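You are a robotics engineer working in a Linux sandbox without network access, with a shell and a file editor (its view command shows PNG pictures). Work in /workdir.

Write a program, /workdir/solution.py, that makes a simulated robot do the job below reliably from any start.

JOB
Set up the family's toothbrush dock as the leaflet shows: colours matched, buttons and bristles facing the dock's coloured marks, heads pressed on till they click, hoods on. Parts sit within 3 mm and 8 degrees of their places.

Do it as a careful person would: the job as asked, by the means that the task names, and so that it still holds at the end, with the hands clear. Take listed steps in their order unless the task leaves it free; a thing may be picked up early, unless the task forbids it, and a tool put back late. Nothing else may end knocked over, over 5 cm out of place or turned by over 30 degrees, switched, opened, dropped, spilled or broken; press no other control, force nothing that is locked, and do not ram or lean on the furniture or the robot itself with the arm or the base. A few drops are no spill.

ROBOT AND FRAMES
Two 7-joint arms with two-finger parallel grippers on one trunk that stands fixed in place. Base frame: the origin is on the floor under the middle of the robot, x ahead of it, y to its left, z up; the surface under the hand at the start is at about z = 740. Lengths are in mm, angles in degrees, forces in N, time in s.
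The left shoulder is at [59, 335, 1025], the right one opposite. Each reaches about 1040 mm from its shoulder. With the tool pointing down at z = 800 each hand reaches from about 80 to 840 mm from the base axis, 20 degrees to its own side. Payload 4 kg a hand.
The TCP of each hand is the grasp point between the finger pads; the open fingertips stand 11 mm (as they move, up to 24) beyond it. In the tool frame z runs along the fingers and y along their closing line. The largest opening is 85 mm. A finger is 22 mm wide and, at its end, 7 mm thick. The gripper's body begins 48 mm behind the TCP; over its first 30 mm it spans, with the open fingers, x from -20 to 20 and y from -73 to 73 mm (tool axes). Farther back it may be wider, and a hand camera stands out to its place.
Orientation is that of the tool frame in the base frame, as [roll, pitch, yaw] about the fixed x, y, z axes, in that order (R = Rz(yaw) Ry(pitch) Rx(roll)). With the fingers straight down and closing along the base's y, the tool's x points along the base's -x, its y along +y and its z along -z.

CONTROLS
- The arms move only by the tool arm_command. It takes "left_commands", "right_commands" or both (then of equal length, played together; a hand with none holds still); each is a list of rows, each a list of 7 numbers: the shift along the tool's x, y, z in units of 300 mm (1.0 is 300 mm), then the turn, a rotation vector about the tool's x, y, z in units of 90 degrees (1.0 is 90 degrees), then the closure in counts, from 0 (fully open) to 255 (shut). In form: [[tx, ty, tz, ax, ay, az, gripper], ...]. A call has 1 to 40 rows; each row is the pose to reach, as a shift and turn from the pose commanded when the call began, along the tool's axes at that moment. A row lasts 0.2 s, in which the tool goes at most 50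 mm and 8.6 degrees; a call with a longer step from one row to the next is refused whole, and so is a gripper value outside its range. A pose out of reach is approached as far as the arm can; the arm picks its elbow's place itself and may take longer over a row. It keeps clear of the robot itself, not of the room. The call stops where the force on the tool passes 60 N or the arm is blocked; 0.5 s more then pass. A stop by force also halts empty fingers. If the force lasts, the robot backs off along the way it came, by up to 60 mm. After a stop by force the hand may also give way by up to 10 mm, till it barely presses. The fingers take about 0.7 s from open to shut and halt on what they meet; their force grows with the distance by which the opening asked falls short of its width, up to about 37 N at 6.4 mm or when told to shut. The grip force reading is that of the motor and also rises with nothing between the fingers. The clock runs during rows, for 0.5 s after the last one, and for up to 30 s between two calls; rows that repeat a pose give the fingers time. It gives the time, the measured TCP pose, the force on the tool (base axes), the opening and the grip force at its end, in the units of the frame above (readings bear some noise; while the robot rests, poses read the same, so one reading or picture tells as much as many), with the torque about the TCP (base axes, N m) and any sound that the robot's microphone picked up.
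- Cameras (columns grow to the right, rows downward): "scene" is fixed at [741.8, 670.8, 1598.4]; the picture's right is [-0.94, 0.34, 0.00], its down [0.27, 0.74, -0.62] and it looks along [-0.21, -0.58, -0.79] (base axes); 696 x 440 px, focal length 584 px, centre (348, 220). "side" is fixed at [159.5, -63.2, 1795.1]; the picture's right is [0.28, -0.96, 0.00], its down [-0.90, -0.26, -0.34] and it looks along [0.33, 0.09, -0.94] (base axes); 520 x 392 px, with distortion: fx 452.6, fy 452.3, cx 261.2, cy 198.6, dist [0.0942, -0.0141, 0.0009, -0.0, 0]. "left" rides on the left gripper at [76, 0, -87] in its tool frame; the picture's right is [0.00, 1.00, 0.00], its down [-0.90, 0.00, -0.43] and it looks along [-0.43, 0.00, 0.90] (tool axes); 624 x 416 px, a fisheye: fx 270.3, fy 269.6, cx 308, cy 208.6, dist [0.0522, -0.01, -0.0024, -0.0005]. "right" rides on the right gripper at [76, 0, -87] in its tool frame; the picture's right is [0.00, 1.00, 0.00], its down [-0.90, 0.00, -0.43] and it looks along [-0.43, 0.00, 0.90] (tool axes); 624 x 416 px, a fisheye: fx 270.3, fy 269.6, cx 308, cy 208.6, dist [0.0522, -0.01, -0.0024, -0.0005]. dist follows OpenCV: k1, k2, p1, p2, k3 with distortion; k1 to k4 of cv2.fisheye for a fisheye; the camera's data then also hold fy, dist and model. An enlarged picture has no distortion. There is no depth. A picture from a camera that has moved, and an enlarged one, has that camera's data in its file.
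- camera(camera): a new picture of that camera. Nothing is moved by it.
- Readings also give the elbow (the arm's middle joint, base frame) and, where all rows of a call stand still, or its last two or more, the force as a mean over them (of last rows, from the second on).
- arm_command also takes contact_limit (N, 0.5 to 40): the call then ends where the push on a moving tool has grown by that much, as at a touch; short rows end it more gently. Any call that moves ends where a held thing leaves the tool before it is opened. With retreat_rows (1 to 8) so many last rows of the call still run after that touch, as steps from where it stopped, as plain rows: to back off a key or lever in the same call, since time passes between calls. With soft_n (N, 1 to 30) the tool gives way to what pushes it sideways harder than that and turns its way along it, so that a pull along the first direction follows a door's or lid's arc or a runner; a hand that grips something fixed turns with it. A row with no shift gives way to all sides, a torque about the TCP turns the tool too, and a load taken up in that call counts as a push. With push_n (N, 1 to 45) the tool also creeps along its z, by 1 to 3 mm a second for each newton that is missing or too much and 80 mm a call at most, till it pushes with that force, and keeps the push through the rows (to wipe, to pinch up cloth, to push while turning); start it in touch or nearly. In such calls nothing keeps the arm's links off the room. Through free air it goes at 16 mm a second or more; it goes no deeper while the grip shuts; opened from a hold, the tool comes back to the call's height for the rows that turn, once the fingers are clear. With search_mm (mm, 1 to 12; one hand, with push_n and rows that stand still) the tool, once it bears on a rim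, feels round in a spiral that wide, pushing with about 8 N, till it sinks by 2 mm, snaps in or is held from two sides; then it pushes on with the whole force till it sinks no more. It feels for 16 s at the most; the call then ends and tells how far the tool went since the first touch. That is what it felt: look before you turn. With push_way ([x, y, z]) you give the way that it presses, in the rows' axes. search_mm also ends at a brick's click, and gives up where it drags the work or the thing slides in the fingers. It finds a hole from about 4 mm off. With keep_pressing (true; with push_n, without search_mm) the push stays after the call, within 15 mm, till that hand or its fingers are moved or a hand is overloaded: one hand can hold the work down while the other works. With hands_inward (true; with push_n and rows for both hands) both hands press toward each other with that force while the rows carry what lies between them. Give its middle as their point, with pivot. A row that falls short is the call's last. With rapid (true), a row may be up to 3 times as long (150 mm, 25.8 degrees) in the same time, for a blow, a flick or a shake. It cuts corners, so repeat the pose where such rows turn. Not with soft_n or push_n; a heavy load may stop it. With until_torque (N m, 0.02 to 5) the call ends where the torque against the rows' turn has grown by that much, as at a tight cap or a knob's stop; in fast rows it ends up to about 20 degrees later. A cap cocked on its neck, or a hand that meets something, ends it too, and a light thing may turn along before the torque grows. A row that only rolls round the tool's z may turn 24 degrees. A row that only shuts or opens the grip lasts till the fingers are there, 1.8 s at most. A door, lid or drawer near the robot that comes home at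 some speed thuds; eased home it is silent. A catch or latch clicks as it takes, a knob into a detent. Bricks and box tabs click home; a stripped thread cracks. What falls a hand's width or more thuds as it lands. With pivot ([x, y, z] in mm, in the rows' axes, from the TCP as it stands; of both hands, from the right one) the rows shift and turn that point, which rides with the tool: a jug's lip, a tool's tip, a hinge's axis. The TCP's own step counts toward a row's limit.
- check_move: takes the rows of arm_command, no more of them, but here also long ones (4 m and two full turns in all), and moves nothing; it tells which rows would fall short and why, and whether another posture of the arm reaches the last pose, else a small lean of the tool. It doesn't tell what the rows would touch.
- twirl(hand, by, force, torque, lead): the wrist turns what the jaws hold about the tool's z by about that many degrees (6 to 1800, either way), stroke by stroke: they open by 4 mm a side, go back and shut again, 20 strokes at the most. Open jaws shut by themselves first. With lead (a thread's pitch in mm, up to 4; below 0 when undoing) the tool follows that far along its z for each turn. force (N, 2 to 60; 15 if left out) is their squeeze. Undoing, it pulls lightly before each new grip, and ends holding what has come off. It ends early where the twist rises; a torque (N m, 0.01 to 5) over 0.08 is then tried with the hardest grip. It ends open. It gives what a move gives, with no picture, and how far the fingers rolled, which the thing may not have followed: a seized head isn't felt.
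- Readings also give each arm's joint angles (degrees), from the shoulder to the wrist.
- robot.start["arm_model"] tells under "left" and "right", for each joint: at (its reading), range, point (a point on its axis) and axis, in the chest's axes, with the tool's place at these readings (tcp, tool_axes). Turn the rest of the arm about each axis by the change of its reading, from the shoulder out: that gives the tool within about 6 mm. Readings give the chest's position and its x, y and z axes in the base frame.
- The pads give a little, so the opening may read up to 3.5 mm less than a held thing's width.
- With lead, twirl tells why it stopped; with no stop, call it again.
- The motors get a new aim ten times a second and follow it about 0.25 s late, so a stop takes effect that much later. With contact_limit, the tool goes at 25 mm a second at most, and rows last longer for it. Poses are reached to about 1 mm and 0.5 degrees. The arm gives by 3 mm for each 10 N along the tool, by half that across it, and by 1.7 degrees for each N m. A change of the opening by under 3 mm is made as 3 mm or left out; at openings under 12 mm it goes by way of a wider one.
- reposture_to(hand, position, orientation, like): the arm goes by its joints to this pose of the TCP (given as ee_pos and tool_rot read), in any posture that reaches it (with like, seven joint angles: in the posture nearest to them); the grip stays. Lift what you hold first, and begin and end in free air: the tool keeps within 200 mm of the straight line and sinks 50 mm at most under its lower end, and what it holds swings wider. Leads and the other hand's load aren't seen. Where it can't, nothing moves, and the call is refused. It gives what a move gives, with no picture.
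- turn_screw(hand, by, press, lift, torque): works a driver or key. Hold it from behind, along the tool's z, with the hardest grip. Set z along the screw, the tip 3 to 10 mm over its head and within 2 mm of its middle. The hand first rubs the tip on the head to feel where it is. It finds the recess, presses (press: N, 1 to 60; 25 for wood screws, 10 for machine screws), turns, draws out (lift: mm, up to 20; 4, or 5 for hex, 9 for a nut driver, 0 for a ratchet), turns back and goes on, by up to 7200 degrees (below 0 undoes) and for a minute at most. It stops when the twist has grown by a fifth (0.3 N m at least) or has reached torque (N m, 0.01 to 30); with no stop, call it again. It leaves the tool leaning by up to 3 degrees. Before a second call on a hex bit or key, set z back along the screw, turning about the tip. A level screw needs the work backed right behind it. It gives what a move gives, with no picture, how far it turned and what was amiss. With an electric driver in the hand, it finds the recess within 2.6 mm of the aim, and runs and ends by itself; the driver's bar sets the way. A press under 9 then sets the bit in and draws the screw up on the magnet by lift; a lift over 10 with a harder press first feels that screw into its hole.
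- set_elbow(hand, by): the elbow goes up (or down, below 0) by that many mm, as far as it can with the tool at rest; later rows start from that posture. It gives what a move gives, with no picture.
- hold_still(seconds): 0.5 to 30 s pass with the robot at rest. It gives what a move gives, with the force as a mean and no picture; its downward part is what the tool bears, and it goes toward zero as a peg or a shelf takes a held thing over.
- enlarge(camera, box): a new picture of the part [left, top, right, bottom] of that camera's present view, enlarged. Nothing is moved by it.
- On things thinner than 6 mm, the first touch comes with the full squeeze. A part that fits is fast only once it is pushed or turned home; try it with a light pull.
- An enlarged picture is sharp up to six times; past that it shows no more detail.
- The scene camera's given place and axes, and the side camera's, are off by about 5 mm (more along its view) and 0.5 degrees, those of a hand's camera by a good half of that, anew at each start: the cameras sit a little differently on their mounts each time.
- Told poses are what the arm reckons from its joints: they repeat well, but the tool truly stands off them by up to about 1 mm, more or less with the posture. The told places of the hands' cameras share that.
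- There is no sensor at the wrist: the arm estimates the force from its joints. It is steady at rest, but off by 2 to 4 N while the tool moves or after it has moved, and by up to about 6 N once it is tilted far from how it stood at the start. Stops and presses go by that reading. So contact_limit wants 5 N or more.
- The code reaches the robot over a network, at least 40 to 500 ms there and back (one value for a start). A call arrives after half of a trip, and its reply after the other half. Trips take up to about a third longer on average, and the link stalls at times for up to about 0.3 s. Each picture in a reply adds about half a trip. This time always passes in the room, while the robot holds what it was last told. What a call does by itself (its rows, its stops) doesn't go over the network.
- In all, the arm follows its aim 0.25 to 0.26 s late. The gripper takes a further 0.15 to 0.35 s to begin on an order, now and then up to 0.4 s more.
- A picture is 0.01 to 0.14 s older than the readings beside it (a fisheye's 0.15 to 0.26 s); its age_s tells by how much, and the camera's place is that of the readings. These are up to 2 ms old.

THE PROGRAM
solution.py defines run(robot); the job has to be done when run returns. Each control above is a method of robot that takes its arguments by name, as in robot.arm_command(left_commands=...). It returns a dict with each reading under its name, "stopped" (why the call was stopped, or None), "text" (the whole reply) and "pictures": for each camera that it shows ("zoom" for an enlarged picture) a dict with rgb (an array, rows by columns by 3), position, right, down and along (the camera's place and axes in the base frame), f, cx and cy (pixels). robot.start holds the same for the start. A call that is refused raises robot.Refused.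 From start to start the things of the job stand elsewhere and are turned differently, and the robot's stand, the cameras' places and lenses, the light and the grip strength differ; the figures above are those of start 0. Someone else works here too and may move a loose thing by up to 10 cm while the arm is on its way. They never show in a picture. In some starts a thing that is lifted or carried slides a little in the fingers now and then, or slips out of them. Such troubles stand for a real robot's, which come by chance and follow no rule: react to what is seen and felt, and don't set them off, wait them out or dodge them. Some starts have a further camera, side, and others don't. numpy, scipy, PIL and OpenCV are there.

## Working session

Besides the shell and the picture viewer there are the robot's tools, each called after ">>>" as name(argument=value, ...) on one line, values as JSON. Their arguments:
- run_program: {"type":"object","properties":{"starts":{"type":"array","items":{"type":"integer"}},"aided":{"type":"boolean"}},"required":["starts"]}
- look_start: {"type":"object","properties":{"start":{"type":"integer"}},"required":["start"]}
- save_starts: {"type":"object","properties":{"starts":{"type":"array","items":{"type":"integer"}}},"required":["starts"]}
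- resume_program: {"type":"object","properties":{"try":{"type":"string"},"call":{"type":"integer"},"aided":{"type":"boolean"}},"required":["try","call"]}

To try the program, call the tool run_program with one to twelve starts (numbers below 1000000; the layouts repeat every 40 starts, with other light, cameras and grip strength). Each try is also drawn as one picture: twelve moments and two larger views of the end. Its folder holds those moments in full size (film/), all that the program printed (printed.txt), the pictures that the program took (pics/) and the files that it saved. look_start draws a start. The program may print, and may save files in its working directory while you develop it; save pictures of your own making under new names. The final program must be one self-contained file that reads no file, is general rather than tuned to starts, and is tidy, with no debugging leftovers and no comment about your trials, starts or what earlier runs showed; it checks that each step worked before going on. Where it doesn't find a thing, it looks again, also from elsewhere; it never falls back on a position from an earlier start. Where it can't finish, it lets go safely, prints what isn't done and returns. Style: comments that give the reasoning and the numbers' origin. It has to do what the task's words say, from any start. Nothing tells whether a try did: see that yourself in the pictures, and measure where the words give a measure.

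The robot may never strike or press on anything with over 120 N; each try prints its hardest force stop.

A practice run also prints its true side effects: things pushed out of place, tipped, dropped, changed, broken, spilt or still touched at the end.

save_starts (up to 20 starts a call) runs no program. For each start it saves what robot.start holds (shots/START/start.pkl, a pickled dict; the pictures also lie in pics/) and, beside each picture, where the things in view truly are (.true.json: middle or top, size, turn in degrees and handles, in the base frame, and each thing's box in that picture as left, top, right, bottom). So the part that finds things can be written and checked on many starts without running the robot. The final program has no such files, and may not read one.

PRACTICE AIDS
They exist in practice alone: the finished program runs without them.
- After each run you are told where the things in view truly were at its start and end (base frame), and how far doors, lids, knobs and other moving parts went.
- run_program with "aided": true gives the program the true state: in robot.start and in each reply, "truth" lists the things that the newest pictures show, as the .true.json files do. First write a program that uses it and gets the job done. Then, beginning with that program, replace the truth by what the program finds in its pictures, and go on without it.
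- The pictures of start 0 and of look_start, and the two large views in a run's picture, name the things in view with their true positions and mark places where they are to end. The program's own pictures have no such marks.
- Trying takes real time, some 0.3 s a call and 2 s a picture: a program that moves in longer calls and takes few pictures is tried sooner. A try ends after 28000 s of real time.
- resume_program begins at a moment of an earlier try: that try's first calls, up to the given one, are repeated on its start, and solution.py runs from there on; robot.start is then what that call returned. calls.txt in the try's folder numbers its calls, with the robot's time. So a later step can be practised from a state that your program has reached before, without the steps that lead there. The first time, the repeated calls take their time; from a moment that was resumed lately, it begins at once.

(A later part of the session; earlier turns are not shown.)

```bash
cd /workdir && cat dev/src/20_vision.py dev/src/30_survey.py
```

```text
# ---------------------------------------------------------------------------------------------
# Pictures, and fitting a shape's outline to their edges
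# ---------------------------------------------------------------------------------------------

# A paint's tint is (log red/green, log blue/green) less the table's, which takes out both the
# exposure and the camera's colour cast.
TINTS = {"white": (0.19, -0.22), "wood": (0.37, -0.52), "purple": (0.33, 0.18), "teal": (-0.6, -0.2),
         "pink": (0.6, -0.04), "yellow": (0.35, -0.95), "red": (1.15, -0.15)}


def tint_of(rgb):
    light = np.log(np.asarray(rgb, np.float32) + 4)
    return np.stack([light[..., 0] - light[..., 1], light[..., 2] - light[..., 1]], axis=-1)


def sample(image, pixels):
    """The image at any array of (column, row) places; 0 outside it."""
    flat = np.float32(pixels).reshape(-1, 2)
    padded = np.vstack([flat, np.zeros((-len(flat) % 1024, 2), np.float32)]).reshape(-1, 1024, 2)
    values = cv2.remap(image, padded, None, cv2.INTER_LINEAR).reshape((-1,) + image.shape[2:])
    return values[:len(flat)].reshape(np.shape(pixels)[:-1] + image.shape[2:])


def told_pose(picture):
    axes = np.array([picture["right"], picture["down"], picture["along"]]).T
    return pose(picture["position"], Rotation.from_matrix(axes).as_matrix())


class Eye:
    """What is learnt about one hand camera in the course of the job."""

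    def __init__(self):
        self.mount = np.eye(4)  # the true camera in the frame of the told one
        self.table_tint = np.zeros(2)


class View:
    """One picture. `blockers` are (shape, pose) pairs that may hide things: the fingers, say."""

    def __init__(self, picture, eye, blockers=()):
        self.rgb, self.eye, self.blockers = np.asarray(picture["rgb"]), eye, list(blockers)
        self.told = told_pose(picture)
        self.focal = np.array([picture["f"], picture.get("fy", picture["f"])])
        self.centre = np.array([picture["cx"], picture["cy"]]) - 0.5
        self.bend = picture["dist"] if picture.get("model") == "fisheye" else None
        self.memo = {}

    @property
    def pose(self):
        return self.told @ self.eye.mount

    def screened(self, blockers):
        """The same picture with more things that hide parts of it."""
        view = copy.copy(self)
        view.blockers = self.blockers + blockers
        view.memo = {key: value for key, value in self.memo.items() if key != "open"}
        return view

    def pixels(self, points, camera=None):
        seen = apply(inverse(self.pose if camera is None else camera), points)
        if self.bend is None:
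            return seen[..., :2] / np.maximum(seen[..., 2:], 1.0) * self.focal + self.centre
        off = np.maximum(np.linalg.norm(seen[..., :2], axis=-1, keepdims=True), 1e-9)
        angle = np.minimum(np.arctan2(off, seen[..., 2:]), 1.6)
        bent = angle * np.polyval([*self.bend[::-1], 1.0], angle ** 2)
        return seen[..., :2] / off * bent * self.focal + self.centre

    def covers(self, pixels, border=3):
        return ((pixels > border) & (pixels < np.array(self.rgb.shape[1::-1]) - 1 - border)).all(-1)

    def scale(self, point):
        """Pixels to the millimetre at that point."""
        return self.focal[0] / np.linalg.norm(point - self.pose[:3, 3])

    def hidden(self, points, blockers=()):
        result = np.zeros(len(points), bool)
        for shape, T in [*self.blockers, *blockers]:
            back = inverse(T)
            eye, local = apply(back, self.pose[:3, 3]), apply(back, points)
            for piece in solids(shape):
                result |= piece.entry(eye, local, 0.5) < 1
        return result

    def paint_at(self, paint, points, blockers):
        """How much of that paint shows at the points; None if over half of them are out of sight."""
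        pixels = self.pixels(points)
        seen = (sample(self.open_pixels(), pixels) > 0.99) & ~self.hidden(points, blockers)
        return sample(self.likeness(paint), pixels[seen]).mean() if seen.mean() > 0.5 else None

    def smooth(self, blur):
        return cv2.GaussianBlur(np.float32(self.rgb), (0, 0), blur)

    def slopes(self, blur):
        """Gradients across and down of each channel, in units of the picture's own grain."""
        key = "slopes", round(blur * 2)
        if key not in self.memo:
            image = np.sqrt(self.smooth(key[1] / 2) + 20)  # evens out light and shade
            both = [cv2.Sobel(image, cv2.CV_32F, *way) / 8 for way in ((1, 0), (0, 1))]
            grain = np.median(np.linalg.norm(np.dstack(both)[::4, ::4], axis=2)) + 0.02 / blur
            self.memo[key] = [g / grain for g in both]
        return self.memo[key]

    def likeness(self, paint):
        """How much each pixel looks like that paint, or like the "table", from 0 to 1."""
        if paint not in self.memo:
            image = self.smooth(np.clip(self.focal[0] / 700, 0.6, 2.5))
            tint = tint_of(image) - np.float32(self.eye.table_tint)
            if paint == "table":
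                like = np.exp(-0.5 * (tint ** 2).sum(-1) / 0.1 ** 2)
            else:
                # Blur mixes a small thing with the table, so any tint on the way to the paint counts.
                full = np.linalg.norm(TINTS[paint])
                along = np.maximum(tint @ np.float32(unit(np.array(TINTS[paint]))), 0)
                aside = ((tint ** 2).sum(-1) - along ** 2) / (0.035 + 0.18 * along) ** 2
                like = np.interp(along / full, (0.15, 0.6, 1.5, 2.1), (0, 1, 1, 0)) * np.exp(-0.5 * aside)
            self.memo[paint] = np.float32(like * np.clip(image.max(-1) / 15 - 1, 0, 1))  # black has no tint
        return self.memo[paint]

    def shade(self):
        """Log brightness in green against the surroundings."""
        if "shade" not in self.memo:
            green = np.ascontiguousarray(self.rgb[..., 1])
            self.memo["shade"] = np.log((green + np.float32(4)) / (cv2.medianBlur(green, 61) + np.float32(4)))
        return self.memo["shade"]

    def open_pixels(self):
        """1 where the picture shows the room, 0 on the fingers and at a fisheye's dim rim."""
        if "open" not in self.memo:
            mask = np.zeros(self.rgb.shape[:2], np.uint8)
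            radius = 1.1 * self.focal[0] if self.bend is not None else 2000
            cv2.circle(mask, np.int32(self.centre), int(radius), 1, -1)
            for shape, T in self.blockers:
                for piece in solids(shape):
                    corners = np.int32(np.clip(self.pixels(apply(T, piece.corners)), -3000, 3000))
                    cv2.fillConvexPoly(mask, cv2.convexHull(corners), 0)
            self.memo["open"] = np.float32(cv2.erode(mask, np.ones((9, 9), np.uint8)))
        return self.memo["open"]


class Outline:
    """The points of a shape's outline that a view shows, with their outward normals there."""

    def __init__(self, shape, T, view, blockers=(), count=260):
        seen_from = inverse(view.pose) @ T
        eye = inverse(seen_from)[:3, 3]
        loops = []
        for piece in shape:
            corners = apply(seen_from, piece.corners)
            shows = piece.facing is None or piece.facing @ unit(eye - piece.corners.mean(0)) > 0.12
            if shows and corners[:, 2].min() > 5:
                flat = np.float32(corners[:, :2] / corners[:, 2:])
                order = cv2.convexHull(flat, returnPoints=False)[:, 0]
                order = np.append(order, order[0])
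                run = np.append(0, np.cumsum(np.linalg.norm(np.diff(flat[order], axis=0), axis=1)))
                loops.append((piece, piece.corners[order], run))
        length = min(sum(run[-1] for *_, run in loops), 2000 / view.focal[0])  # what a picture holds
        spacing = max(length / count, 1.5 / view.focal[0])
        points, ways, paints = [np.zeros((0, 3))], [np.zeros((0, 3))], []
        for piece, corners, run in loops:
            at = np.arange(spacing / 2, run[-1], spacing)
            side = np.searchsorted(run, at) - 1
            way = corners[side + 1] - corners[side]
            on = corners[side] + way * ((at - run[side]) / np.diff(run)[side])[:, None]
            keep = np.ones(len(on), bool)
            for other in solids(shape)[piece.facing is not None:]:  # marks lie on the first piece
                if other is not piece:
                    # Where pieces of one paint overlap there is no edge, whichever is in front.
                    limit = np.inf if other.paint == piece.paint else 0.999
                    keep &= other.entry(eye, on, -0.05) >= limit
            points.append(on[keep])
            ways.append(unit(way[keep]))
            paints += [piece.paint] * keep.sum()
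        points, ways = np.vstack(points), np.vstack(ways)
        pixels = view.pixels(apply(T, points))
        along = unit(view.pixels(apply(T, points + 0.1 * ways)) - pixels)
        keep = view.covers(pixels) & ~view.hidden(apply(T, points), blockers)
        self.points, self.pixels = points[keep], pixels[keep]
        self.normals = np.stack([along[keep, 1], -along[keep, 0]], axis=1)
        self.paints = np.array(paints, object)[keep]
        self.scale = view.scale(apply(T, self.points.mean(0)) if keep.any() else T[:3, 3])

    def edges(self, view, reach):
        """For each point: how far out (pixels) the best edge within `reach` lies, and its merit."""
        steps = np.linspace(-reach, reach, 25)
        places = self.pixels[:, None] + steps[:, None] * self.normals[:, None]
        dx, dy = (sample(g, places) for g in view.slopes(np.clip(reach / 6, 1, 4)))
        nx, ny = self.normals[:, 0, None, None], self.normals[:, 1, None, None]
        across, along = (np.linalg.norm(g, axis=2) for g in (dx * nx + dy * ny, dy * nx - dx * ny))
        before, here, after = across[:, :-2], across[:, 1:-1], across[:, 2:]
        strength = np.maximum(here - 1.5 * along[:, 1:-1] - 1, 0) * (here > before) * (here >= after)
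        merit = strength / (strength + 3)
        best = np.argmax(np.sqrt(strength) * merit * np.exp(-(steps[1:-1] / reach) ** 2), axis=1)
        a, b, c, merit = (v[np.arange(len(best)), best] for v in (before, here, after, merit))
        between_steps = np.clip(0.5 * (c - a) / np.maximum(2 * b - a - c, 1e-6), -0.5, 0.5)
        return steps[best + 1] + between_steps * (steps[1] - steps[0]), merit

    def scores(self, view, shifts, coarse):
        """The merit of this outline for each row of pixel shifts, from edges and from paint."""
        places = self.pixels + shifts
        blur = np.clip(0.7 * coarse * self.scale, 1, 6)
        dx, dy = (sample(g, places) for g in view.slopes(blur))
        nx, ny = self.normals[:, :1], self.normals[:, 1:]
        across, along = (np.linalg.norm(g, axis=2) for g in (dx * nx + dy * ny, dy * nx - dx * ny))
        strength = np.maximum(across - 1.5 * along - 1, 0)
        total = strength / (strength + 8)
        for paint in set(self.paints) & set(TINTS):
            mine = self.paints == paint
            step = self.normals[mine] * 1.5 * blur
            inner, outer = (sample(view.likeness(paint), places[:, mine] + s) for s in (-step, step))
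            total[:, mine] += 0.5 * (inner - outer)
        return total.sum(axis=1)


def nudge(change):
    return pose(change[:3], spin(change[3:]))


def search(shape, guesses, views, reach, blockers=(), plane=np.eye(3)[:2]):
    """The best of the guessed poses, each shifted by up to `reach` along the rows of `plane`."""
    step = max(reach / 20, 0.4)
    line = np.arange(-reach, reach + step / 2, step)
    grid = np.stack(np.meshgrid(line, line), axis=-1).reshape(-1, 2)
    best_score, best = -np.inf, None
    for T in guesses:
        score, count = np.zeros(len(grid)), 10
        for view in views:
            line = Outline(shape, T, view, blockers, count=120)
            if len(line.points):
                points = apply(T, line.points)
                rates = np.array([view.pixels(points + way) - line.pixels for way in plane])
                score += line.scores(view, np.einsum("ga,anp->gnp", grid, rates), step)
                count += len(points)
        score -= 1e-6 * np.abs(grid).sum(axis=1)  # where nothing shows, the guess stands
        if score.max() / count > best_score:
            best_score, best = score.max() / count, shifted(T, grid[score.argmax()] @ plane)
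    return best


Fit = collections.namedtuple("Fit", "pose support")


def fit(shape, guess, views, spread, blockers=(), start=None, frame=None, eye=None, reach=2.0):
    """Draws the outline onto the edges; `support` is the share of it that then lies on one.

    The pose is expected within `spread` (three shifts, three turns) of `guess`, along and about the
    axes of `frame`. With `eye`, that camera's mount is fitted as well.
    """
    frame = guess if frame is None else frame
    local = inverse(frame) @ guess
    spread = np.array([*spread, *([2.0] * 3 + [0.4] * 3 if eye else [])], float)
    change = np.zeros(len(spread))
    if start is not None:
        first = inverse(frame) @ start @ inverse(local)
        change[:6] = [*first[:3, 3], *spin_vector(first[:3, :3])]

    def placed(values):
        if eye:
            eye.mount = nudge(values[6:])
        return frame @ nudge(values[:6]) @ local

    support = 0.0
    for band in reach, 0.7 * reach, 0.5 * reach, 0.8, 0.6, 0.5:
        rates, misses, weights, limits = [], [], [], []
        for view in views:
            line = Outline(shape, placed(change), view, blockers)
            if len(line.points) < 12:
                continue
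            window = max(band * line.scale, 2.5)
            miss, merit = line.edges(view, window)
            moves = [view.pixels(apply(placed(change + 0.01 * way), line.points)) - line.pixels
                     for way in np.eye(len(change))]
            rates.append(np.einsum("knp,np->nk", np.array(moves), line.normals) / 0.01)
            misses.append(miss)
            # Neighbouring points err alike, so a view counts as 25 readings good to 0.1 mm.
            weights.append(merit * 25 / len(miss) / max(0.1 * line.scale, 0.4) ** 2)
            limits.append(np.stack([np.full(len(miss), window), merit], axis=1))
        if not rates:
            return Fit(placed(change), 0.0)
        rates, misses, weights = np.vstack(rates), np.hstack(misses), np.hstack(weights)
        window, merit = np.vstack(limits).T
        step = np.zeros(len(change))
        for tight in 1.5, 1.0, 0.7, 0.6:
            trust = weights * np.maximum(1 - ((misses - rates @ step) / (tight * window)) ** 2, 0) ** 2
            step = np.linalg.solve(rates.T @ (rates * trust[:, None]) + np.diag(spread ** -2),
                                   rates.T @ (trust * misses) - change / spread ** 2)
        change += step
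        support = np.mean((np.abs(misses - rates @ step) < 0.6 * window) & (merit > 0.4))
    return Fit(placed(change), support)


def panel_yaw(colour, T, view, blockers):
    """The yaw of the handle at T from its white panel, or None if the view doesn't show it."""
    turns = np.arange(0, 360, 3.0)
    outward = np.array([spin([0, 0, a]) @ FRONT for a in turns])

    def painted(heights):
        points = apply(T, 13.7 * outward[:, None] + np.outer(heights, UP)).reshape(-1, 3)
        like = sample(view.likeness(colour), view.pixels(points))
        return np.where(view.hidden(points, blockers), 0.5, like).reshape(len(turns), -1).mean(axis=1)

    # A highlight runs the whole length of the body, while the panel has paint above and below it.
    bare = painted([55, 60, 65, 115, 119]) - painted([73, 79, 84, 90, 94, 107])
    towards = unit((apply(inverse(T), view.pose[:3, 3]) * (1, 1, 0)))
    score = ndimage.uniform_filter1d(bare * (outward @ towards > 0.2), 13, mode="wrap")  # 39 degrees wide
    return turns[score.argmax()] if score.max() > 0.35 else None


# ---------------------------------------------------------------------------------------------
# Finding things: wide pictures are laid onto level planes over the table. What really lies in a
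# plane falls on the same cells from every viewpoint, and the median over the views keeps it.
# ---------------------------------------------------------------------------------------------

CELL = 3.0
GRID = np.stack(np.meshgrid(np.arange(200, 1200, CELL), np.arange(-750, 750, CELL), indexing="ij"), axis=-1)


def footprint(T, half_x, half_y):
    """The cells within a rectangle that is centred on pose T."""
    local = (GRID - T[:2, 3]) @ T[:2, :2]
    return (np.abs(local[..., 0]) < half_x) & (np.abs(local[..., 1]) < half_y)


def near(T, radius):
    return np.linalg.norm(GRID - T[:2, 3], axis=-1) < radius


def stencil(reach, yaw=0.0):
    """Local x and y of the cells round a point, for a thing turned by `yaw`."""
    line = np.arange(-(reach // CELL), reach // CELL + 1) * CELL
    local = np.stack(np.meshgrid(line, line, indexing="ij"), axis=-1) @ spin([0, 0, yaw])[:2, :2]
    return local[..., 0], local[..., 1]


def mean_over(chart, cells):
    return cv2.filter2D(chart, -1, np.float32(cells / cells.sum()), borderType=cv2.BORDER_CONSTANT)


def peaks(score, count, apart, least):
    """Up to `count` places of the highest scores, as upright poses on the table."""
    score, found = score.copy(), []
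    while len(found) < count and score.max() > least:
        found.append(upright([*GRID[np.unravel_index(score.argmax(), score.shape)], TABLE_Z]))
        score[near(found[-1], apart)] = -1
    return found


def best_turn(score_at, turns, least):
    """The pose of the highest score over all places and turns; None if it is under `least`."""
    best = None
    for yaw in turns:
        score = score_at(yaw)
        if score.max() > least:
            least, best = score.max(), peaks(score, 1, 0, least)[0] @ upright((0, 0, 0), yaw)
    return best


class Survey:
    def __init__(self, views, floor=TABLE_Z):
        """`floor` is the height that the planes count from, for all cells or for each."""
        self.views, self.planes, self.charts = list(views), {}, {}
        self.floor = np.broadcast_to(floor, GRID.shape[:2])
        stack = self.layers(lambda view: view.likeness("table"), 0)
        self.bare = np.float32(np.nan_to_num(stack).max(axis=0))  # some view shows the table there

    def layers(self, image_of, height):
        """Each view's image on the plane at that height over the table; nan where it shows none."""
        if height not in self.planes:
            points = np.dstack([GRID, self.floor + height])
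            self.planes[height] = [np.float32(view.pixels(points)) for view in self.views]
        return np.array([np.where(sample(view.open_pixels(), at) > 0.99, sample(image_of(view), at), np.nan)
                         for view, at in zip(self.views, self.planes[height])])

    def median(self, image_of, height):
        stack = np.sort(self.layers(image_of, height), axis=0)
        count = np.isfinite(stack).sum(axis=0, keepdims=True)
        middle = [np.take_along_axis(stack, i, 0)[0] for i in (np.maximum(count - 1, 0) // 2, count // 2)]
        return np.float32(np.nan_to_num(np.mean(middle, axis=0)))

    def paint(self, paint, height):
        """Pink and red differ in little but lightness, so they are charted together."""
        names = ("pink", "red") if paint in ("pink", "red") else (paint,)
        if (names, height) not in self.charts:
            self.charts[names, height] = self.median(
                lambda view: np.max([view.likeness(name) for name in names], axis=0), height)
        return self.charts[names, height]

    def lightness(self, T, height):
        weight = self.paint("red", height) * near(T, 12) + 1e-9
        return np.sum(weight * self.median(View.shade, height)) / weight.sum()

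    def table(self):
        """The cells within the table's outline."""
        _, labels = cv2.connectedComponents(np.uint8(ndimage.binary_opening(self.bare > 0.5, iterations=3)))
        largest = np.bincount(labels[labels > 0]).argmax()
        outline = cv2.convexHull(cv2.findNonZero(np.uint8(labels == largest)))
        return cv2.fillConvexPoly(np.zeros(labels.shape, np.uint8), outline, 1) > 0

    def slab(self, paint, height, half_x, half_y):
        """A rectangle of that paint with table all round it; its yaw is known but for a half turn."""
        chart = self.paint(paint, height)

        def score_at(yaw):
            x, y = stencil(half_x + 30, yaw)
            out = np.maximum(np.abs(x) - half_x, np.abs(y) - half_y)
            return mean_over(chart, out < 0) * (1 - mean_over(chart, (out > 3) & (out < 18))) \
                * mean_over(self.bare, (out > 10) & (out < 28))

        return best_turn(score_at, np.arange(0, 180, 2.0), 0.25)

    def leaflet(self):
        """The one patch of that size where no view shows the table, with table before and beside it."""

        def score_at(yaw):
            x, y = stencil(290, yaw)
            under = (np.abs(x) < 212) & (y > 0) & (y < 110)
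            before = (np.abs(x) < 212) & (y < 0) & (y > -25)
            beside = (np.abs(x) > 216) & (np.abs(x) < 245) & (y > -25) & (y < 60)
            return (1 - mean_over(self.bare, under)) ** 2 * mean_over(self.bare, before) \
                * mean_over(self.bare, beside)

        return best_turn(score_at, np.arange(-150, -29, 2.0), 0.3)  # it faces the robot

    def posts(self, paint, count, free):
        """Standing handles: the paint shows at every height over one spot."""
        charts = [self.paint(paint, height) for height in (20, 50, 80, 112)]
        chart, r = np.float32(np.mean(charts, axis=0)), np.hypot(*stencil(30))
        score = mean_over(chart, r < 12) - 0.7 * mean_over(chart, (r > 15) & (r < 27))
        return peaks(score * free, count, 35, 0.2)

    def spots(self, paint, height, radius, count, free):
        """Small things: a patch of the paint with none round it."""
        chart, r = self.paint(paint, height), np.hypot(*stencil(radius + 14))
        score = mean_over(chart, r < radius) - mean_over(chart, (r > radius + 5) & (r < radius + 11))
        return peaks(score * free, count, 2.5 * radius, 0.1)

    def patches(self, paint, height, length, width, count, free):
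        """Things that lie any way round: patches of the paint of about that length and width."""
        if paint in TINTS:
            chart = self.paint(paint, height)
        else:  # a thing with the table's tint shows by its lights and shades
            chart = self.median(lambda view: np.minimum(3 * np.abs(view.shade()), 1), height)
        scores = []
        for yaw in np.arange(0, 180, 15.0):
            x, y = stencil(length / 2 + 15, yaw)
            out = np.maximum(np.abs(x) - length / 2, np.abs(y) - width / 2)
            scores.append(mean_over(chart, out < 0) - 0.5 * mean_over(chart, (out > 5) & (out < 12)))
        return peaks(np.max(scores, axis=0) * free, count, 0.6 * length + 10, 0.12)

    def cups(self, count, free):
        """The beaker has the table's tint, but its rim is light round a dark inside."""
        shade, r = self.median(View.shade, 80), np.hypot(*stencil(45))
        shade = np.clip(shade, -0.6, 0.25)
        score = mean_over(shade, np.abs(r - 26.5) < 2.2) - mean_over(shade, r < 22)
        return peaks(score * mean_over(self.paint("table", 80), r < 34) * free, count, 50, 0.06)
```

```bash
cd /workdir && cat dev/src/40_arm.py dev/src/50_plan.py | head -c 29500
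```

```text
# ---------------------------------------------------------------------------------------------
# One arm with its gripper and camera
# ---------------------------------------------------------------------------------------------

UPPER_ARM, FOREARM, WRIST_TO_TCP = 421.0, 314.6, 309.5  # from robot.start["arm_model"]
CAMERA = pose((76, 0, -87), spin([0, -25.45, 0]) @ spin([0, 0, 90]))  # in the tool frame
PARK = np.array([400.0, 480.0, 1030.0])  # the left hand's; the right one's is its mirror image


class Setback(Exception):
    """A step didn't work out; the job looks at things again and tries anew."""


def beyond(value, limit, scale):
    return (max(value - limit, 0) / scale) ** 2


def attitude(T):
    """The azimuth and tilt that tool_axes takes, for a tool that closes about level."""
    azimuth = np.degrees(np.arctan2(T[0, 1], -T[1, 1]))
    return azimuth, np.degrees(np.arctan2(T[:3, 2] @ spin([0, 0, azimuth])[:, 0], -T[2, 2]))


class Arm:
    def __init__(self, robot, side):
        self.robot, self.side, self.sign = robot, side, 1 if side == "left" else -1
        self.shoulder = np.array([60, 330 * self.sign, robot.start["chest position"][2]])
        self.park = pose(PARK * (1, self.sign, 1), tool_axes(0, 0))
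        self.eye = Eye()
        self.lens = View(robot.start["pictures"][side], self.eye)
        # The told camera and the told tool differ by a slowly changing shift of about 1 mm. All
        # poses here go by the camera, since it does the measuring.
        self.shift = np.zeros(3)
        self.read(robot.start)
        self.shift = (self.lens.told @ inverse(CAMERA))[:3, 3] - self.pose[:3, 3]
        self.commanded = self.reading
        self.asked_opening = self.opening
        self.load = self.held = None  # the thing in the fingers, and its pose in the tool frame
        self.shunned = []  # poses that proved out of reach or otherwise bad

    def read(self, reply):
        axes = Rotation.from_euler("xyz", reply[self.side + "_tool_rot"], degrees=True).as_matrix()
        self.reading = pose(reply[self.side + "_ee_pos"], axes)
        self.opening = reply[self.side + "_grip_width"]
        self.joints = np.array(reply[self.side + "_joint angles"])
        self.force = np.array(reply[self.side + "_wrist_force"])

    @property
    def pose(self):
        return shifted(self.reading, self.shift)

    @property
    def aim(self):
        """The pose last commanded, from which the next rows count."""
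        return shifted(self.commanded, self.shift)

    def wrist(self, T):
        return T[:3, 3] - WRIST_TO_TCP * T[:3, 2] - self.shoulder

    def strain(self, T):
        """0 for an easy pose, growing as joints near their ends, inf out of reach (elbow up)."""
        wrist = self.wrist(T)
        span = np.linalg.norm(wrist)
        other_arm = np.linspace(self.shoulder[:2], PARK[:2] * (1, self.sign), 4) * (1, -1)  # when parked
        room = min(np.linalg.norm(p[:2] - other_arm, axis=1).min() for p in (T[:3, 3], wrist + self.shoulder))
        if not 290 < span < 725 or room < 240 or wrist[0] < 60:
            return np.inf
        if any(np.abs(T[:3, 3] - S[:3, 3]).max() < 20 and gap(T, S)[1] < 12 for S in self.shunned):
            return np.inf
        out = wrist / span
        normal = unit(np.cross(UP, out))
        along = (UPPER_ARM ** 2 - FOREARM ** 2 + span ** 2) / (2 * span)
        elbow = along * out + np.sqrt(UPPER_ARM ** 2 - along ** 2) * np.cross(out, normal)
        forearm = (wrist - elbow) / FOREARM
        hinge = unit(np.cross(forearm, T[:3, 2]))
        rise, twist, bend, roll = np.degrees(np.arccos(np.clip(
            [elbow @ np.cross(normal, UP) / UPPER_ARM, hinge @ normal, forearm @ T[:3, 2], -hinge @ T[:3, 1]],
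            -1, 1)))
        if bend > 114 or twist > 130 or roll > 168:  # the wrist's joints end at 117 and 175
            return np.inf
        return (beyond(span, 640, 40) + beyond(380, span, 45) + beyond(bend, 98, 8) + beyond(35, bend, 12)
                + beyond(twist, 70, 25) + beyond(roll, 115, 25) + beyond(rise, 80, 12) + beyond(330, room, 60))

    def rows(self, poses, opening):
        closure = int(round(np.interp(opening, (0, 18.5, 52, 85), (255, 200, 100, 0))))  # as measured
        rows, turn = [], np.zeros(3)
        for T in poses:
            step = inverse(self.aim) @ T
            short = spin_vector(step[:3, :3])
            # Past a half turn the same rotation vector has to go on growing, not flip over.
            turn = min(short, short - 360 * unit(short), key=lambda v, last=turn: np.linalg.norm(v - last))
            rows.append([*(step[:3, 3] / 300).tolist(), *(turn / 90).tolist(), closure])
        return {self.side + "_commands": rows}

    def can_follow(self, path):
        keep = np.unique(np.linspace(0, len(path) - 1, 40).round().astype(int))
        try:
            reply = self.robot.check_move(**self.rows([path[i] for i in keep], self.asked_opening))
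        except self.robot.Refused:
            return False
        return "fall short" not in reply["text"]

    def move(self, path, step=45.0, rest=2, **options):
        """Goes through the poses. Returns the last reply, whose "stopped" tells of an early end."""
        poses = [self.aim]
        for T in path:
            start, (distance, angle) = poses[-1], gap(poses[-1], T)
            count = int(max(distance / step, angle / 6.5)) + 1
            poses += [between(start, T, (i + 1) / count) for i in range(count)]
        poses = poses[1:] + poses[-1:] * rest
        while poses:
            # Rotation vectors wrap at a half turn, so one call stays well short of that.
            count = len(list(itertools.takewhile(lambda T: gap(self.aim, T)[1] < 120, poses[:40])))
            part, poses = poses[:count], poses[count:]
            before = self.aim
            reply = self.robot.arm_command(**self.rows(part, self.asked_opening), **options)
            self.read(reply)
            # The tool lands some 0.3 mm off its aim, anew each time, so short moves are averaged.
            distance, angle = gap(part[-1], self.pose)
            astray = reply["stopped"] or distance > 2.5 or angle > 1.5
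            trust = 1.0 if astray or gap(before, part[-1])[0] > 150 else 0.35
            self.commanded = shifted(between(part[-1], self.pose, trust), -self.shift)
            if reply["stopped"] or (poses and (distance > 25 or angle > 8)):
                break
        return reply

    def go(self, path, step=45.0):
        """A move through free air, which has to arrive."""
        reply = self.move(path, step)
        self.check_load()
        distance, angle = gap(self.pose, path[-1])
        if reply["stopped"] or distance > 4 or angle > 2.5:
            self.shunned.append(path[-1])
            raise Setback(f"the {self.side} hand didn't get where it was sent")

    def feel(self, path, limit=7.0, step=3.0):
        """A slow move that ends at a touch. The force reading wanders by 4 N, hence the limit."""
        return self.move(path, step=step, rest=1, contact_limit=limit)

    def grip(self, opening):
        self.asked_opening = float(np.clip(opening, 0, 85))
        self.move([], rest=4)

    def raise_elbow(self):
        """The elbow drifts aside from move to move, and then the wrist's joints run out sooner."""
        if abs(self.joints[2]) > 25:
            with contextlib.suppress(self.robot.Refused):
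                self.read(self.robot.set_elbow(hand=self.side, by=200))
                self.commanded = self.reading

    def check_load(self):
        """The fingers are asked to shut further than their load lets them, so a loss shows."""
        if self.load and self.opening < self.load.gripped_at - 2.5:
            thing, self.load = self.load, None
            thing.lose(self.pose @ self.held)
            raise Setback(f"the {thing} slipped out of the fingers")

    def view_of(self, picture):
        tool = told_pose(picture) @ inverse(CAMERA)
        self.shift += 0.4 * (tool[:3, 3] - self.pose[:3, 3])
        return View(picture, self.eye, [(finger_shape(self.opening) + HAND_BODY[:1], tool)])

    def look(self):
        return self.view_of(self.robot.camera(camera=self.side)["pictures"][self.side])

    def zoom(self, points, border):
        """An enlarged picture that shows the points with `border` mm round them."""
        camera = self.pose @ CAMERA @ self.eye.mount
        pixels = self.lens.pixels(np.reshape(points, (-1, 3)), camera)
        nearest = np.linalg.norm(np.reshape(points, (-1, 3)) - camera[:3, 3], axis=1).min()
        size = np.array(self.lens.rgb.shape[1::-1])
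        half = np.clip(np.ptp(pixels, axis=0).max() / 2 + border * self.lens.focal[0] / nearest, 40, 170)
        middle = np.clip((pixels.min(axis=0) + pixels.max(axis=0)) / 2, half, size - half)
        box = [int(v) for v in (*(middle - half), *(middle + half))]
        return self.view_of(self.robot.enlarge(camera=self.side, box=box)["pictures"]["zoom"])


# ---------------------------------------------------------------------------------------------
# The things, the room they make up, and planning in it
# ---------------------------------------------------------------------------------------------

# grip_z:   height of the grip on the part; the pads reach at most `grip_depth` lower. That keeps
#           them off a handle's button and, with a ring, off the table.
# faces:    (azimuth of the hand, y of the grip's middle, width) for a part that isn't round.
# width:    of a round part. squeeze: how far the asked opening falls short of the width.
# period:   the turn about its axis after which it fits the same; 0 if any turn does.
# seat:     its foot when in place, from the socket's middle at table height.
# entry:    how far above its seat it first meets what takes it.
# rests:    the ways other than upright in which it can lie, as the direction that is then down.
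# patch:    length and width of the patch of paint that it shows when it lies.
Kind = collections.namedtuple(
    "Kind", "name height grip_z grip_depth faces width squeeze period seat entry rests patch")
BEAKERS = Kind("beaker", 80, 75, 13, None, 55.5, 4, 0, (0, 0, 22), 12, ((1, 0, -0.054),), (65, 50))
HANDLES = Kind("handle", 169, 117, 11, None, 26.5, 9, 360, (0, 0, 9), 25, ((1, 0, 0),), (124, 26))
RINGS = Kind("collar ring", 8, 6, 4.3, None, 17.2, 5, 0, (0, 0, 148.8), 29, ((1, 0, 0),), (15, 12))
HEADS = Kind("head", 74, 63, 9, ((90, 0.3, 12), (270, 0.3, 12), (0, -4.7, 15.2), (180, -4.7, 15.2)),
             None, 9, 360, (0, 0, 158), 20,
             ((0, 1, 0.07), (0, -1, -0.1), (1, -0.15, 0.015), (-1, -0.15, 0.015)), (74, 10))
HOODS = Kind("hood", 28, 17, 10, ((90, 0, 17.5), (270, 0, 17.5), (0, 0, 20.5), (180, 0, 20.5)),
             None, 4.5, 180, (0, -4.8, 207), 25, ((1, 0, 0), (0, 1, 0), (0, 0, 1)), (24, 19))
STEPS = (BEAKERS, HANDLES, RINGS, HEADS, HOODS)
TILTS = (-38, -30, -15, 0, 10, 20, 30, 38, 46, 54, 62)  # beyond these the hand's body meets the table
AZIMUTHS = np.arange(0, 360, 15.0)


def shape_of(kind, colour):
    if kind in (HANDLES, RINGS):
        return (handle_shape if kind is HANDLES else ring_shape)(colour)
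    return {BEAKERS: BEAKER, HEADS: HEAD, HOODS: HOOD}[kind]


def surface(shape, spacing):
    """Points all over a shape, about `spacing` apart."""
    points = []
    for piece in solids(shape):
        for corners in piece.corners[ConvexHull(piece.corners).simplices]:
            n = int(np.linalg.norm(corners - np.roll(corners, 1, axis=0), axis=1).max() / spacing) + 1
            mix = np.array([(i, j, n - i - j) for i in range(n + 1) for j in range(n + 1 - i)]) / n
            points.append(mix @ corners)
    points = np.vstack(points)
    return points[np.unique((points / (0.6 * spacing)).round(), axis=0, return_index=True)[1]]


@functools.lru_cache(None)
def hand_points(opening):
    fingers = finger_shape(opening)
    corners = [piece.corners for piece in fingers]
    return np.vstack([*corners, surface(fingers[:4], 4), surface(fingers[4:], 7), surface(HAND_BODY, 11)])


class Body:
    """Something that stands in the room. When it is lost, its pose is where it was last seen."""

    def __init__(self, shape, T):
        self.shape, self.pose, self.lost, self.reliefs = shape, T, False, {}
        self.paint = shape[0].paint
        self.corners = np.vstack([piece.corners for piece in shape])

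    def points(self):
        return surface(self.shape, 6)

    def relief(self, margin):
        """The cells that it covers when grown by `margin`, and the height of its top there."""
        if self.lost:  # it may have been moved by 100 mm
            return near(self.pose, 115 + margin), TABLE_Z + self.corners[:, 2].max() + margin
        key = margin, self.pose.tobytes()
        if key not in self.reliefs:
            corners = apply(self.pose, self.corners)[:, :2]
            cells = np.nonzero(((GRID > corners.min(0) - 2 * margin) & (GRID < corners.max(0) + 2 * margin)).all(-1))
            sky = self.pose[:3, 3] + 1e5 * UP
            floor = np.column_stack([GRID[cells], np.full(len(cells[0]), TABLE_Z)])
            back = inverse(self.pose)
            share = np.min([piece.entry(apply(back, sky), apply(back, floor), margin)
                            for piece in solids(self.shape)], axis=0)
            self.reliefs[key] = cells, sky[2] + share * (TABLE_Z - sky[2])
        return self.reliefs[key]

    def bears(self, other):
        """Whether that thing stands over this one's footprint."""
        return (np.abs(apply(inverse(self.pose), other.pose[:3, 3])[:2]) < self.corners[:, :2].max(0)).all()


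class Part(Body):
    def __init__(self, kind, colour, T):
        super().__init__(shape_of(kind, colour), T)
        self.kind, self.colour = kind, colour
        self.socket = None  # its x on the dock once it is in place
        self.yaw_known = kind is not HANDLES
        self.gripped_at = None

    def __str__(self):
        return f"{self.colour} {self.kind.name}" if self.colour else self.kind.name

    def lose(self, last_seen):
        self.lost, self.socket, self.pose = True, None, last_seen
        self.yaw_known = self.kind is not HANDLES

    @property
    def middle(self):
        return apply(self.pose, self.kind.height / 2 * UP)

    @property
    def standing(self):
        return lean_of(self.pose) < 30

    @property
    def lying(self):
        return 30 <= lean_of(self.pose) < 150

    @property
    def heading(self):
        return bearing_of(self.pose[:, 2 if self.lying else 0])

    def rested(self, axes, place):
        """Its pose when it is turned like that and rests with its middle over `place`."""
        middle = axes[:, 2] * self.kind.height / 2
        return pose(place - (*middle[:2], (self.corners @ axes[2]).min()), axes)

    def faces(self):
        faces = self.kind.faces or [(azimuth, 0, self.kind.width) for azimuth in AZIMUTHS]
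        if self.lying:  # the fingers close level and across its length
            _, middle, width = faces[0 if abs(self.pose[2, 0]) < 0.7 else 2]
            return [(0, middle, width), (180, middle, width)]
        return faces

    def grip_point(self, face):
        """Where it is gripped, in its own frame. Upside down, that is as far from its other end."""
        z = self.kind.grip_z if lean_of(self.pose) < 150 else self.kind.height - self.kind.grip_z
        return np.array([0, face[1], z])

    def grasp(self, face, tilt):
        """The tool pose that takes the part by this face."""
        point = apply(self.pose, self.grip_point(face))
        # The grip's point lies `depth` over the pads' lowest corner and as far within them as can be.
        depth = min(self.kind.grip_depth, point[2] - apply(self.pose, self.corners)[:, 2].min() - 1.7)
        sine, cosine = np.sin(np.radians(abs(tilt))), np.cos(np.radians(tilt))
        from_side = min(11, 0.5 * depth / max(sine, 1e-6))
        from_tip = (depth - from_side * sine) / cosine
        on_pad = np.sign(tilt) * (from_side - 11), 0, fingertip_z(face[2]) - from_tip
        axes = tool_axes(self.heading + face[0], tilt)
        return pose(point - axes @ on_pad, axes)


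def cells_of(points):
    cells = ((points[..., :2] - GRID[0, 0]) / CELL).round().astype(int)
    return tuple(np.clip(cells, 0, np.array(GRID.shape[:2]) - 1).T)


def lift(ground, T, points):
    """How far the tool at T has to rise for its points to clear the ground."""
    world = apply(T, points)
    return (ground[cells_of(world)] - world[:, 2]).max()


def upright_tilt(held):
    """The tilt of the tool at which a part that it holds like that stands upright."""
    return np.degrees(np.arctan2(held[0, 2], -held[2, 2]))


def usable(tilt):
    return TILTS[0] - 4 < tilt < TILTS[-1] + 4


# A way to take a part: `spare` is how much wider than it the fingers open, `held` its pose in the
# tool frame, and `goal` the pose that it is brought to.
Plan = collections.namedtuple("Plan", "cost arm part face tilt spare held goal")


def cheapest_first(plans):
    return sorted((plan for plan in plans if plan.cost < np.inf), key=lambda plan: plan.cost)


class Room:
    """Heights over the table's cells. Nothing overhangs, so from a free pose the way up is free."""

    def __init__(self):
        self.bodies = []
        self.table = np.ones(GRID.shape[:2], bool)
        self.walls = ~self.table
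        self.uncharted = 270.0  # till the table has been surveyed, the leaflet's height counts all over

    def set_table(self, table):
        """Walls may stand close round the table, except on the robot's side."""
        self.table, self.uncharted = table, 0.0
        self.walls = ~ndimage.binary_dilation(table, iterations=int(45 / CELL))
        self.walls &= (GRID[..., 0] > 500) | (np.abs(GRID[..., 1]) > 600)

    def ground(self, margin, without=(), floor=0.8):
        chart = np.where(self.walls, 3000.0, TABLE_Z + floor + self.uncharted)
        for body in self.bodies:
            if body not in without:
                cells, top = body.relief(margin)
                chart[cells] = np.maximum(chart[cells], top)
        return chart

    def route(self, arm, start, end, points, margin=22, without=(), low=False):
        """Up, across and down. The wrist swings about the shoulder, so it stays within reach, and
        the hand turns the way that its last joint allows. A `low` route climbs only near its end."""
        ground = self.ground(margin, without, floor=margin)
        ends = []
        for T in start, end:
            wrist, (azimuth, tilt) = arm.wrist(T), attitude(T)
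            ends.append([bearing_of(wrist), np.hypot(*wrist[:2]), wrap(azimuth - bearing_of(wrist)), tilt, T[2, 3]])
        if gap(start, arm.pose)[0] < 5:
            ends[0][2] = wrap(ends[0][2] + arm.sign * arm.joints[6]) - arm.sign * arm.joints[6]
        change = np.abs(np.subtract(*ends))
        count = int(max(gap(start, end)[0] / 20, change[0] / 2.5, change[2:4].max() / 5)) + 2
        path = []
        for bearing, radius, roll, tilt, z in np.linspace(*ends, count):
            axes = tool_axes(bearing + roll, tilt)
            place = arm.shoulder + radius * spin([0, 0, bearing])[:, 0] + WRIST_TO_TCP * axes[:, 2]
            path.append(pose((*place[:2], min(z, start[2, 3]) if low else z), axes))
        need = np.array([T[2, 3] + max(lift(ground, T, points), 0) for T in path])
        need[-1] = max(need[-1], end[2, 3])
        if need.max() > 1300:
            arm.shunned.append(end)
            raise Setback("no way round the walls")
        apart = np.abs(np.subtract.outer(np.arange(count), np.arange(count)))
        heights = (need - 20 * np.maximum(apart - 1, 0)).max(axis=1)  # an even ramp over each obstacle
        path = [shifted(T, (z - T[2, 3]) * UP) for T, z in zip(path, heights)]
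        # Rows may be twice as long as these samples. A repeated pose keeps a corner from being cut.
        return path[:1] + path[:-1:2] + path[-1:] * 2 + [end]

    def pose_costs(self, without):
        """A function that prices a tool pose by the arm's strain and the hand's clearance."""
        grounds = [(self.ground(margin, without), price) for margin, price in ((12, 1), (6, 4), (2.5, np.inf))]
        memo = {}

        def cost(arm, T, opening, rise):
            key = arm.side, round(opening), T.round(2).tobytes()
            if key not in memo:
                total = 0.5 * (arm.strain(T) + arm.strain(shifted(T, rise * UP)))
                for ground, price in grounds:
                    if total == np.inf or lift(ground, T, hand_points(round(opening))) <= 0:
                        break
                    total += price
                memo[key] = total
            return memo[key]

        return cost

    def picks(self, arms, part, cost=None):
        """Every way to take the part, as plans without a goal."""
        cost, found = cost or self.pose_costs([part]), []
        for arm, face, tilt in itertools.product(arms, part.faces(), TILTS):
            tool = part.grasp(face, tilt)
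            # A tilt of 20 lets the camera look nearly down on the part and still see its foot.
            liking = ((tilt - (10 if part.kind is RINGS else 20)) / 25) ** 2 + (face[1] < -1)
            total, spare = min((cost(arm, tool, face[2] + spare, 70) + price, spare)
                               for spare, price in ((16, 0), (9, 1.5)))
            found.append(Plan(total + liking, arm, part, face, tilt, spare, inverse(tool) @ part.pose, None))
        return cheapest_first(found)

    @staticmethod
    def plans(picks, goal, period, cost):
        """The ways to go on from these picks to `goal`, turned by any multiple of `period`."""
        goals = turned(goal, np.arange(0, 360, period or 15.0))
        return cheapest_first(
            pick._replace(goal=T, cost=pick.cost + cost(pick.arm, T @ inverse(pick.held), pick.face[2] + 9,
                                                        pick.part.kind.entry + 25))
            for pick in picks for T in goals)

    def free_spots(self, part, wishes=tuple(itertools.product((470, 600), (-200, 0, 200)))):
        """Places on the table with room all round, near the wished ones (those that both hands reach)."""
        free = self.table & (self.ground(2.5, [part]) < TABLE_Z + 2)
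        room = np.minimum(ndimage.distance_transform_edt(free) * CELL, 90)
        return [T[:3, 3] for wish in wishes
                for T in peaks((room > 30) * (room + 200 - 0.2 * np.linalg.norm(GRID - wish, axis=-1)), 1, 0, 0)]

    def layings(self, picks, spots, leans=(0,)):
        """The ways to go on from these picks to a spot on the table, with the part at one of the leans."""
        found = []
        for part in {pick.part for pick in picks}:
            cost, ground = self.pose_costs([part]), self.ground(12, [part])
            for pick, lean in itertools.product((pick for pick in picks if pick.part is part), leans):
                tilt = wrap(upright_tilt(pick.held) + lean)
                for spot, azimuth in itertools.product(spots, AZIMUTHS) if usable(tilt) else ():
                    goal = part.rested(tool_axes(azimuth, tilt) @ pick.held[:3, :3], spot)
                    # A small part that was turned over may leave the pads lower than itself; it is
                    # then let go that far above the table.
                    tool = goal @ inverse(pick.held)
                    drop = max(TABLE_Z + 1 - apply(tool, hand_points(round(pick.face[2]))[:32])[:, 2].min(), 0)
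                    if drop < 13 and lift(ground, shifted(goal, UP), part.corners) <= 0:
                        price = pick.cost + drop / 5 + cost(pick.arm, shifted(tool, drop * UP), pick.face[2] + 9, 50)
                        found.append(pick._replace(cost=price, goal=shifted(goal, drop * UP)))
        return cheapest_first(found)

    def relays(self, arms, part, leans, onward):
        """Ways to set the part down at one of the leans so that a second grip can go on with it.
        `onward` gives the ways that go on from a list of picks."""
        stand_in, first = copy.copy(part), {}
        for plan in self.layings(self.picks(arms, part)[:40], self.free_spots(part), leans):
            stand_in.pose = plan.goal
            turn = round(stand_in.heading / 30) if part.kind.period or stand_in.lying else 0
            first.setdefault((*stand_in.middle[:2].round(), turn), plan)
        there, found = self.pose_costs([part]), []
        for plan in list(first.values())[:48]:
            stand_in.pose = plan.goal
            found += [plan._replace(cost=plan.cost + then.cost) for then in onward(self.picks(arms, stand_in, there))[:1]]
        return cheapest_first(found)

    def rightings(self, arms, part):
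        """Yields the ways to stand a fallen part up, then the ways to lay it so that it can be."""
        yield self.layings(self.picks(arms, part), self.free_spots(part, [part.middle[:2]]) + self.free_spots(part))
        yield self.relays(arms, part, (-90, 90), lambda picks: [pick for pick in picks if usable(upright_tilt(pick.held))])

    def vantages(self, arm, points, cameras, attitudes=None):
        """Free tool poses whose camera shows the points, as (price, pose), the best first.
        `cameras` are (price, place) pairs."""
        ground, hand = self.ground(22, floor=22), hand_points(85)
        found, now = [], attitude(arm.pose)[0]
        for azimuth, tilt in attitudes or itertools.product(AZIMUTHS, (0, 15, 30, 45)):
            axes = tool_axes(azimuth, tilt)
            for price, camera in cameras:
                T = pose(camera - axes @ CAMERA[:3, 3], axes)
                seen = apply(inverse(T @ CAMERA), points)
                across, down = (seen[:, :2] / np.maximum(seen[:, 2:], 1)).T
                # The fingertips stand at 0.2 below the picture's middle.
                if np.abs(across).max() < 0.7 and down.min() > -0.7 and down.max() < 0.17:
                    found.append((price + arm.strain(T) + abs(wrap(azimuth - now)) / 120, T))
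        found.sort(key=lambda entry: entry[0])
        return ((cost, T) for cost, T in found if cost < np.inf and lift(ground, T, hand) <= 0)
```

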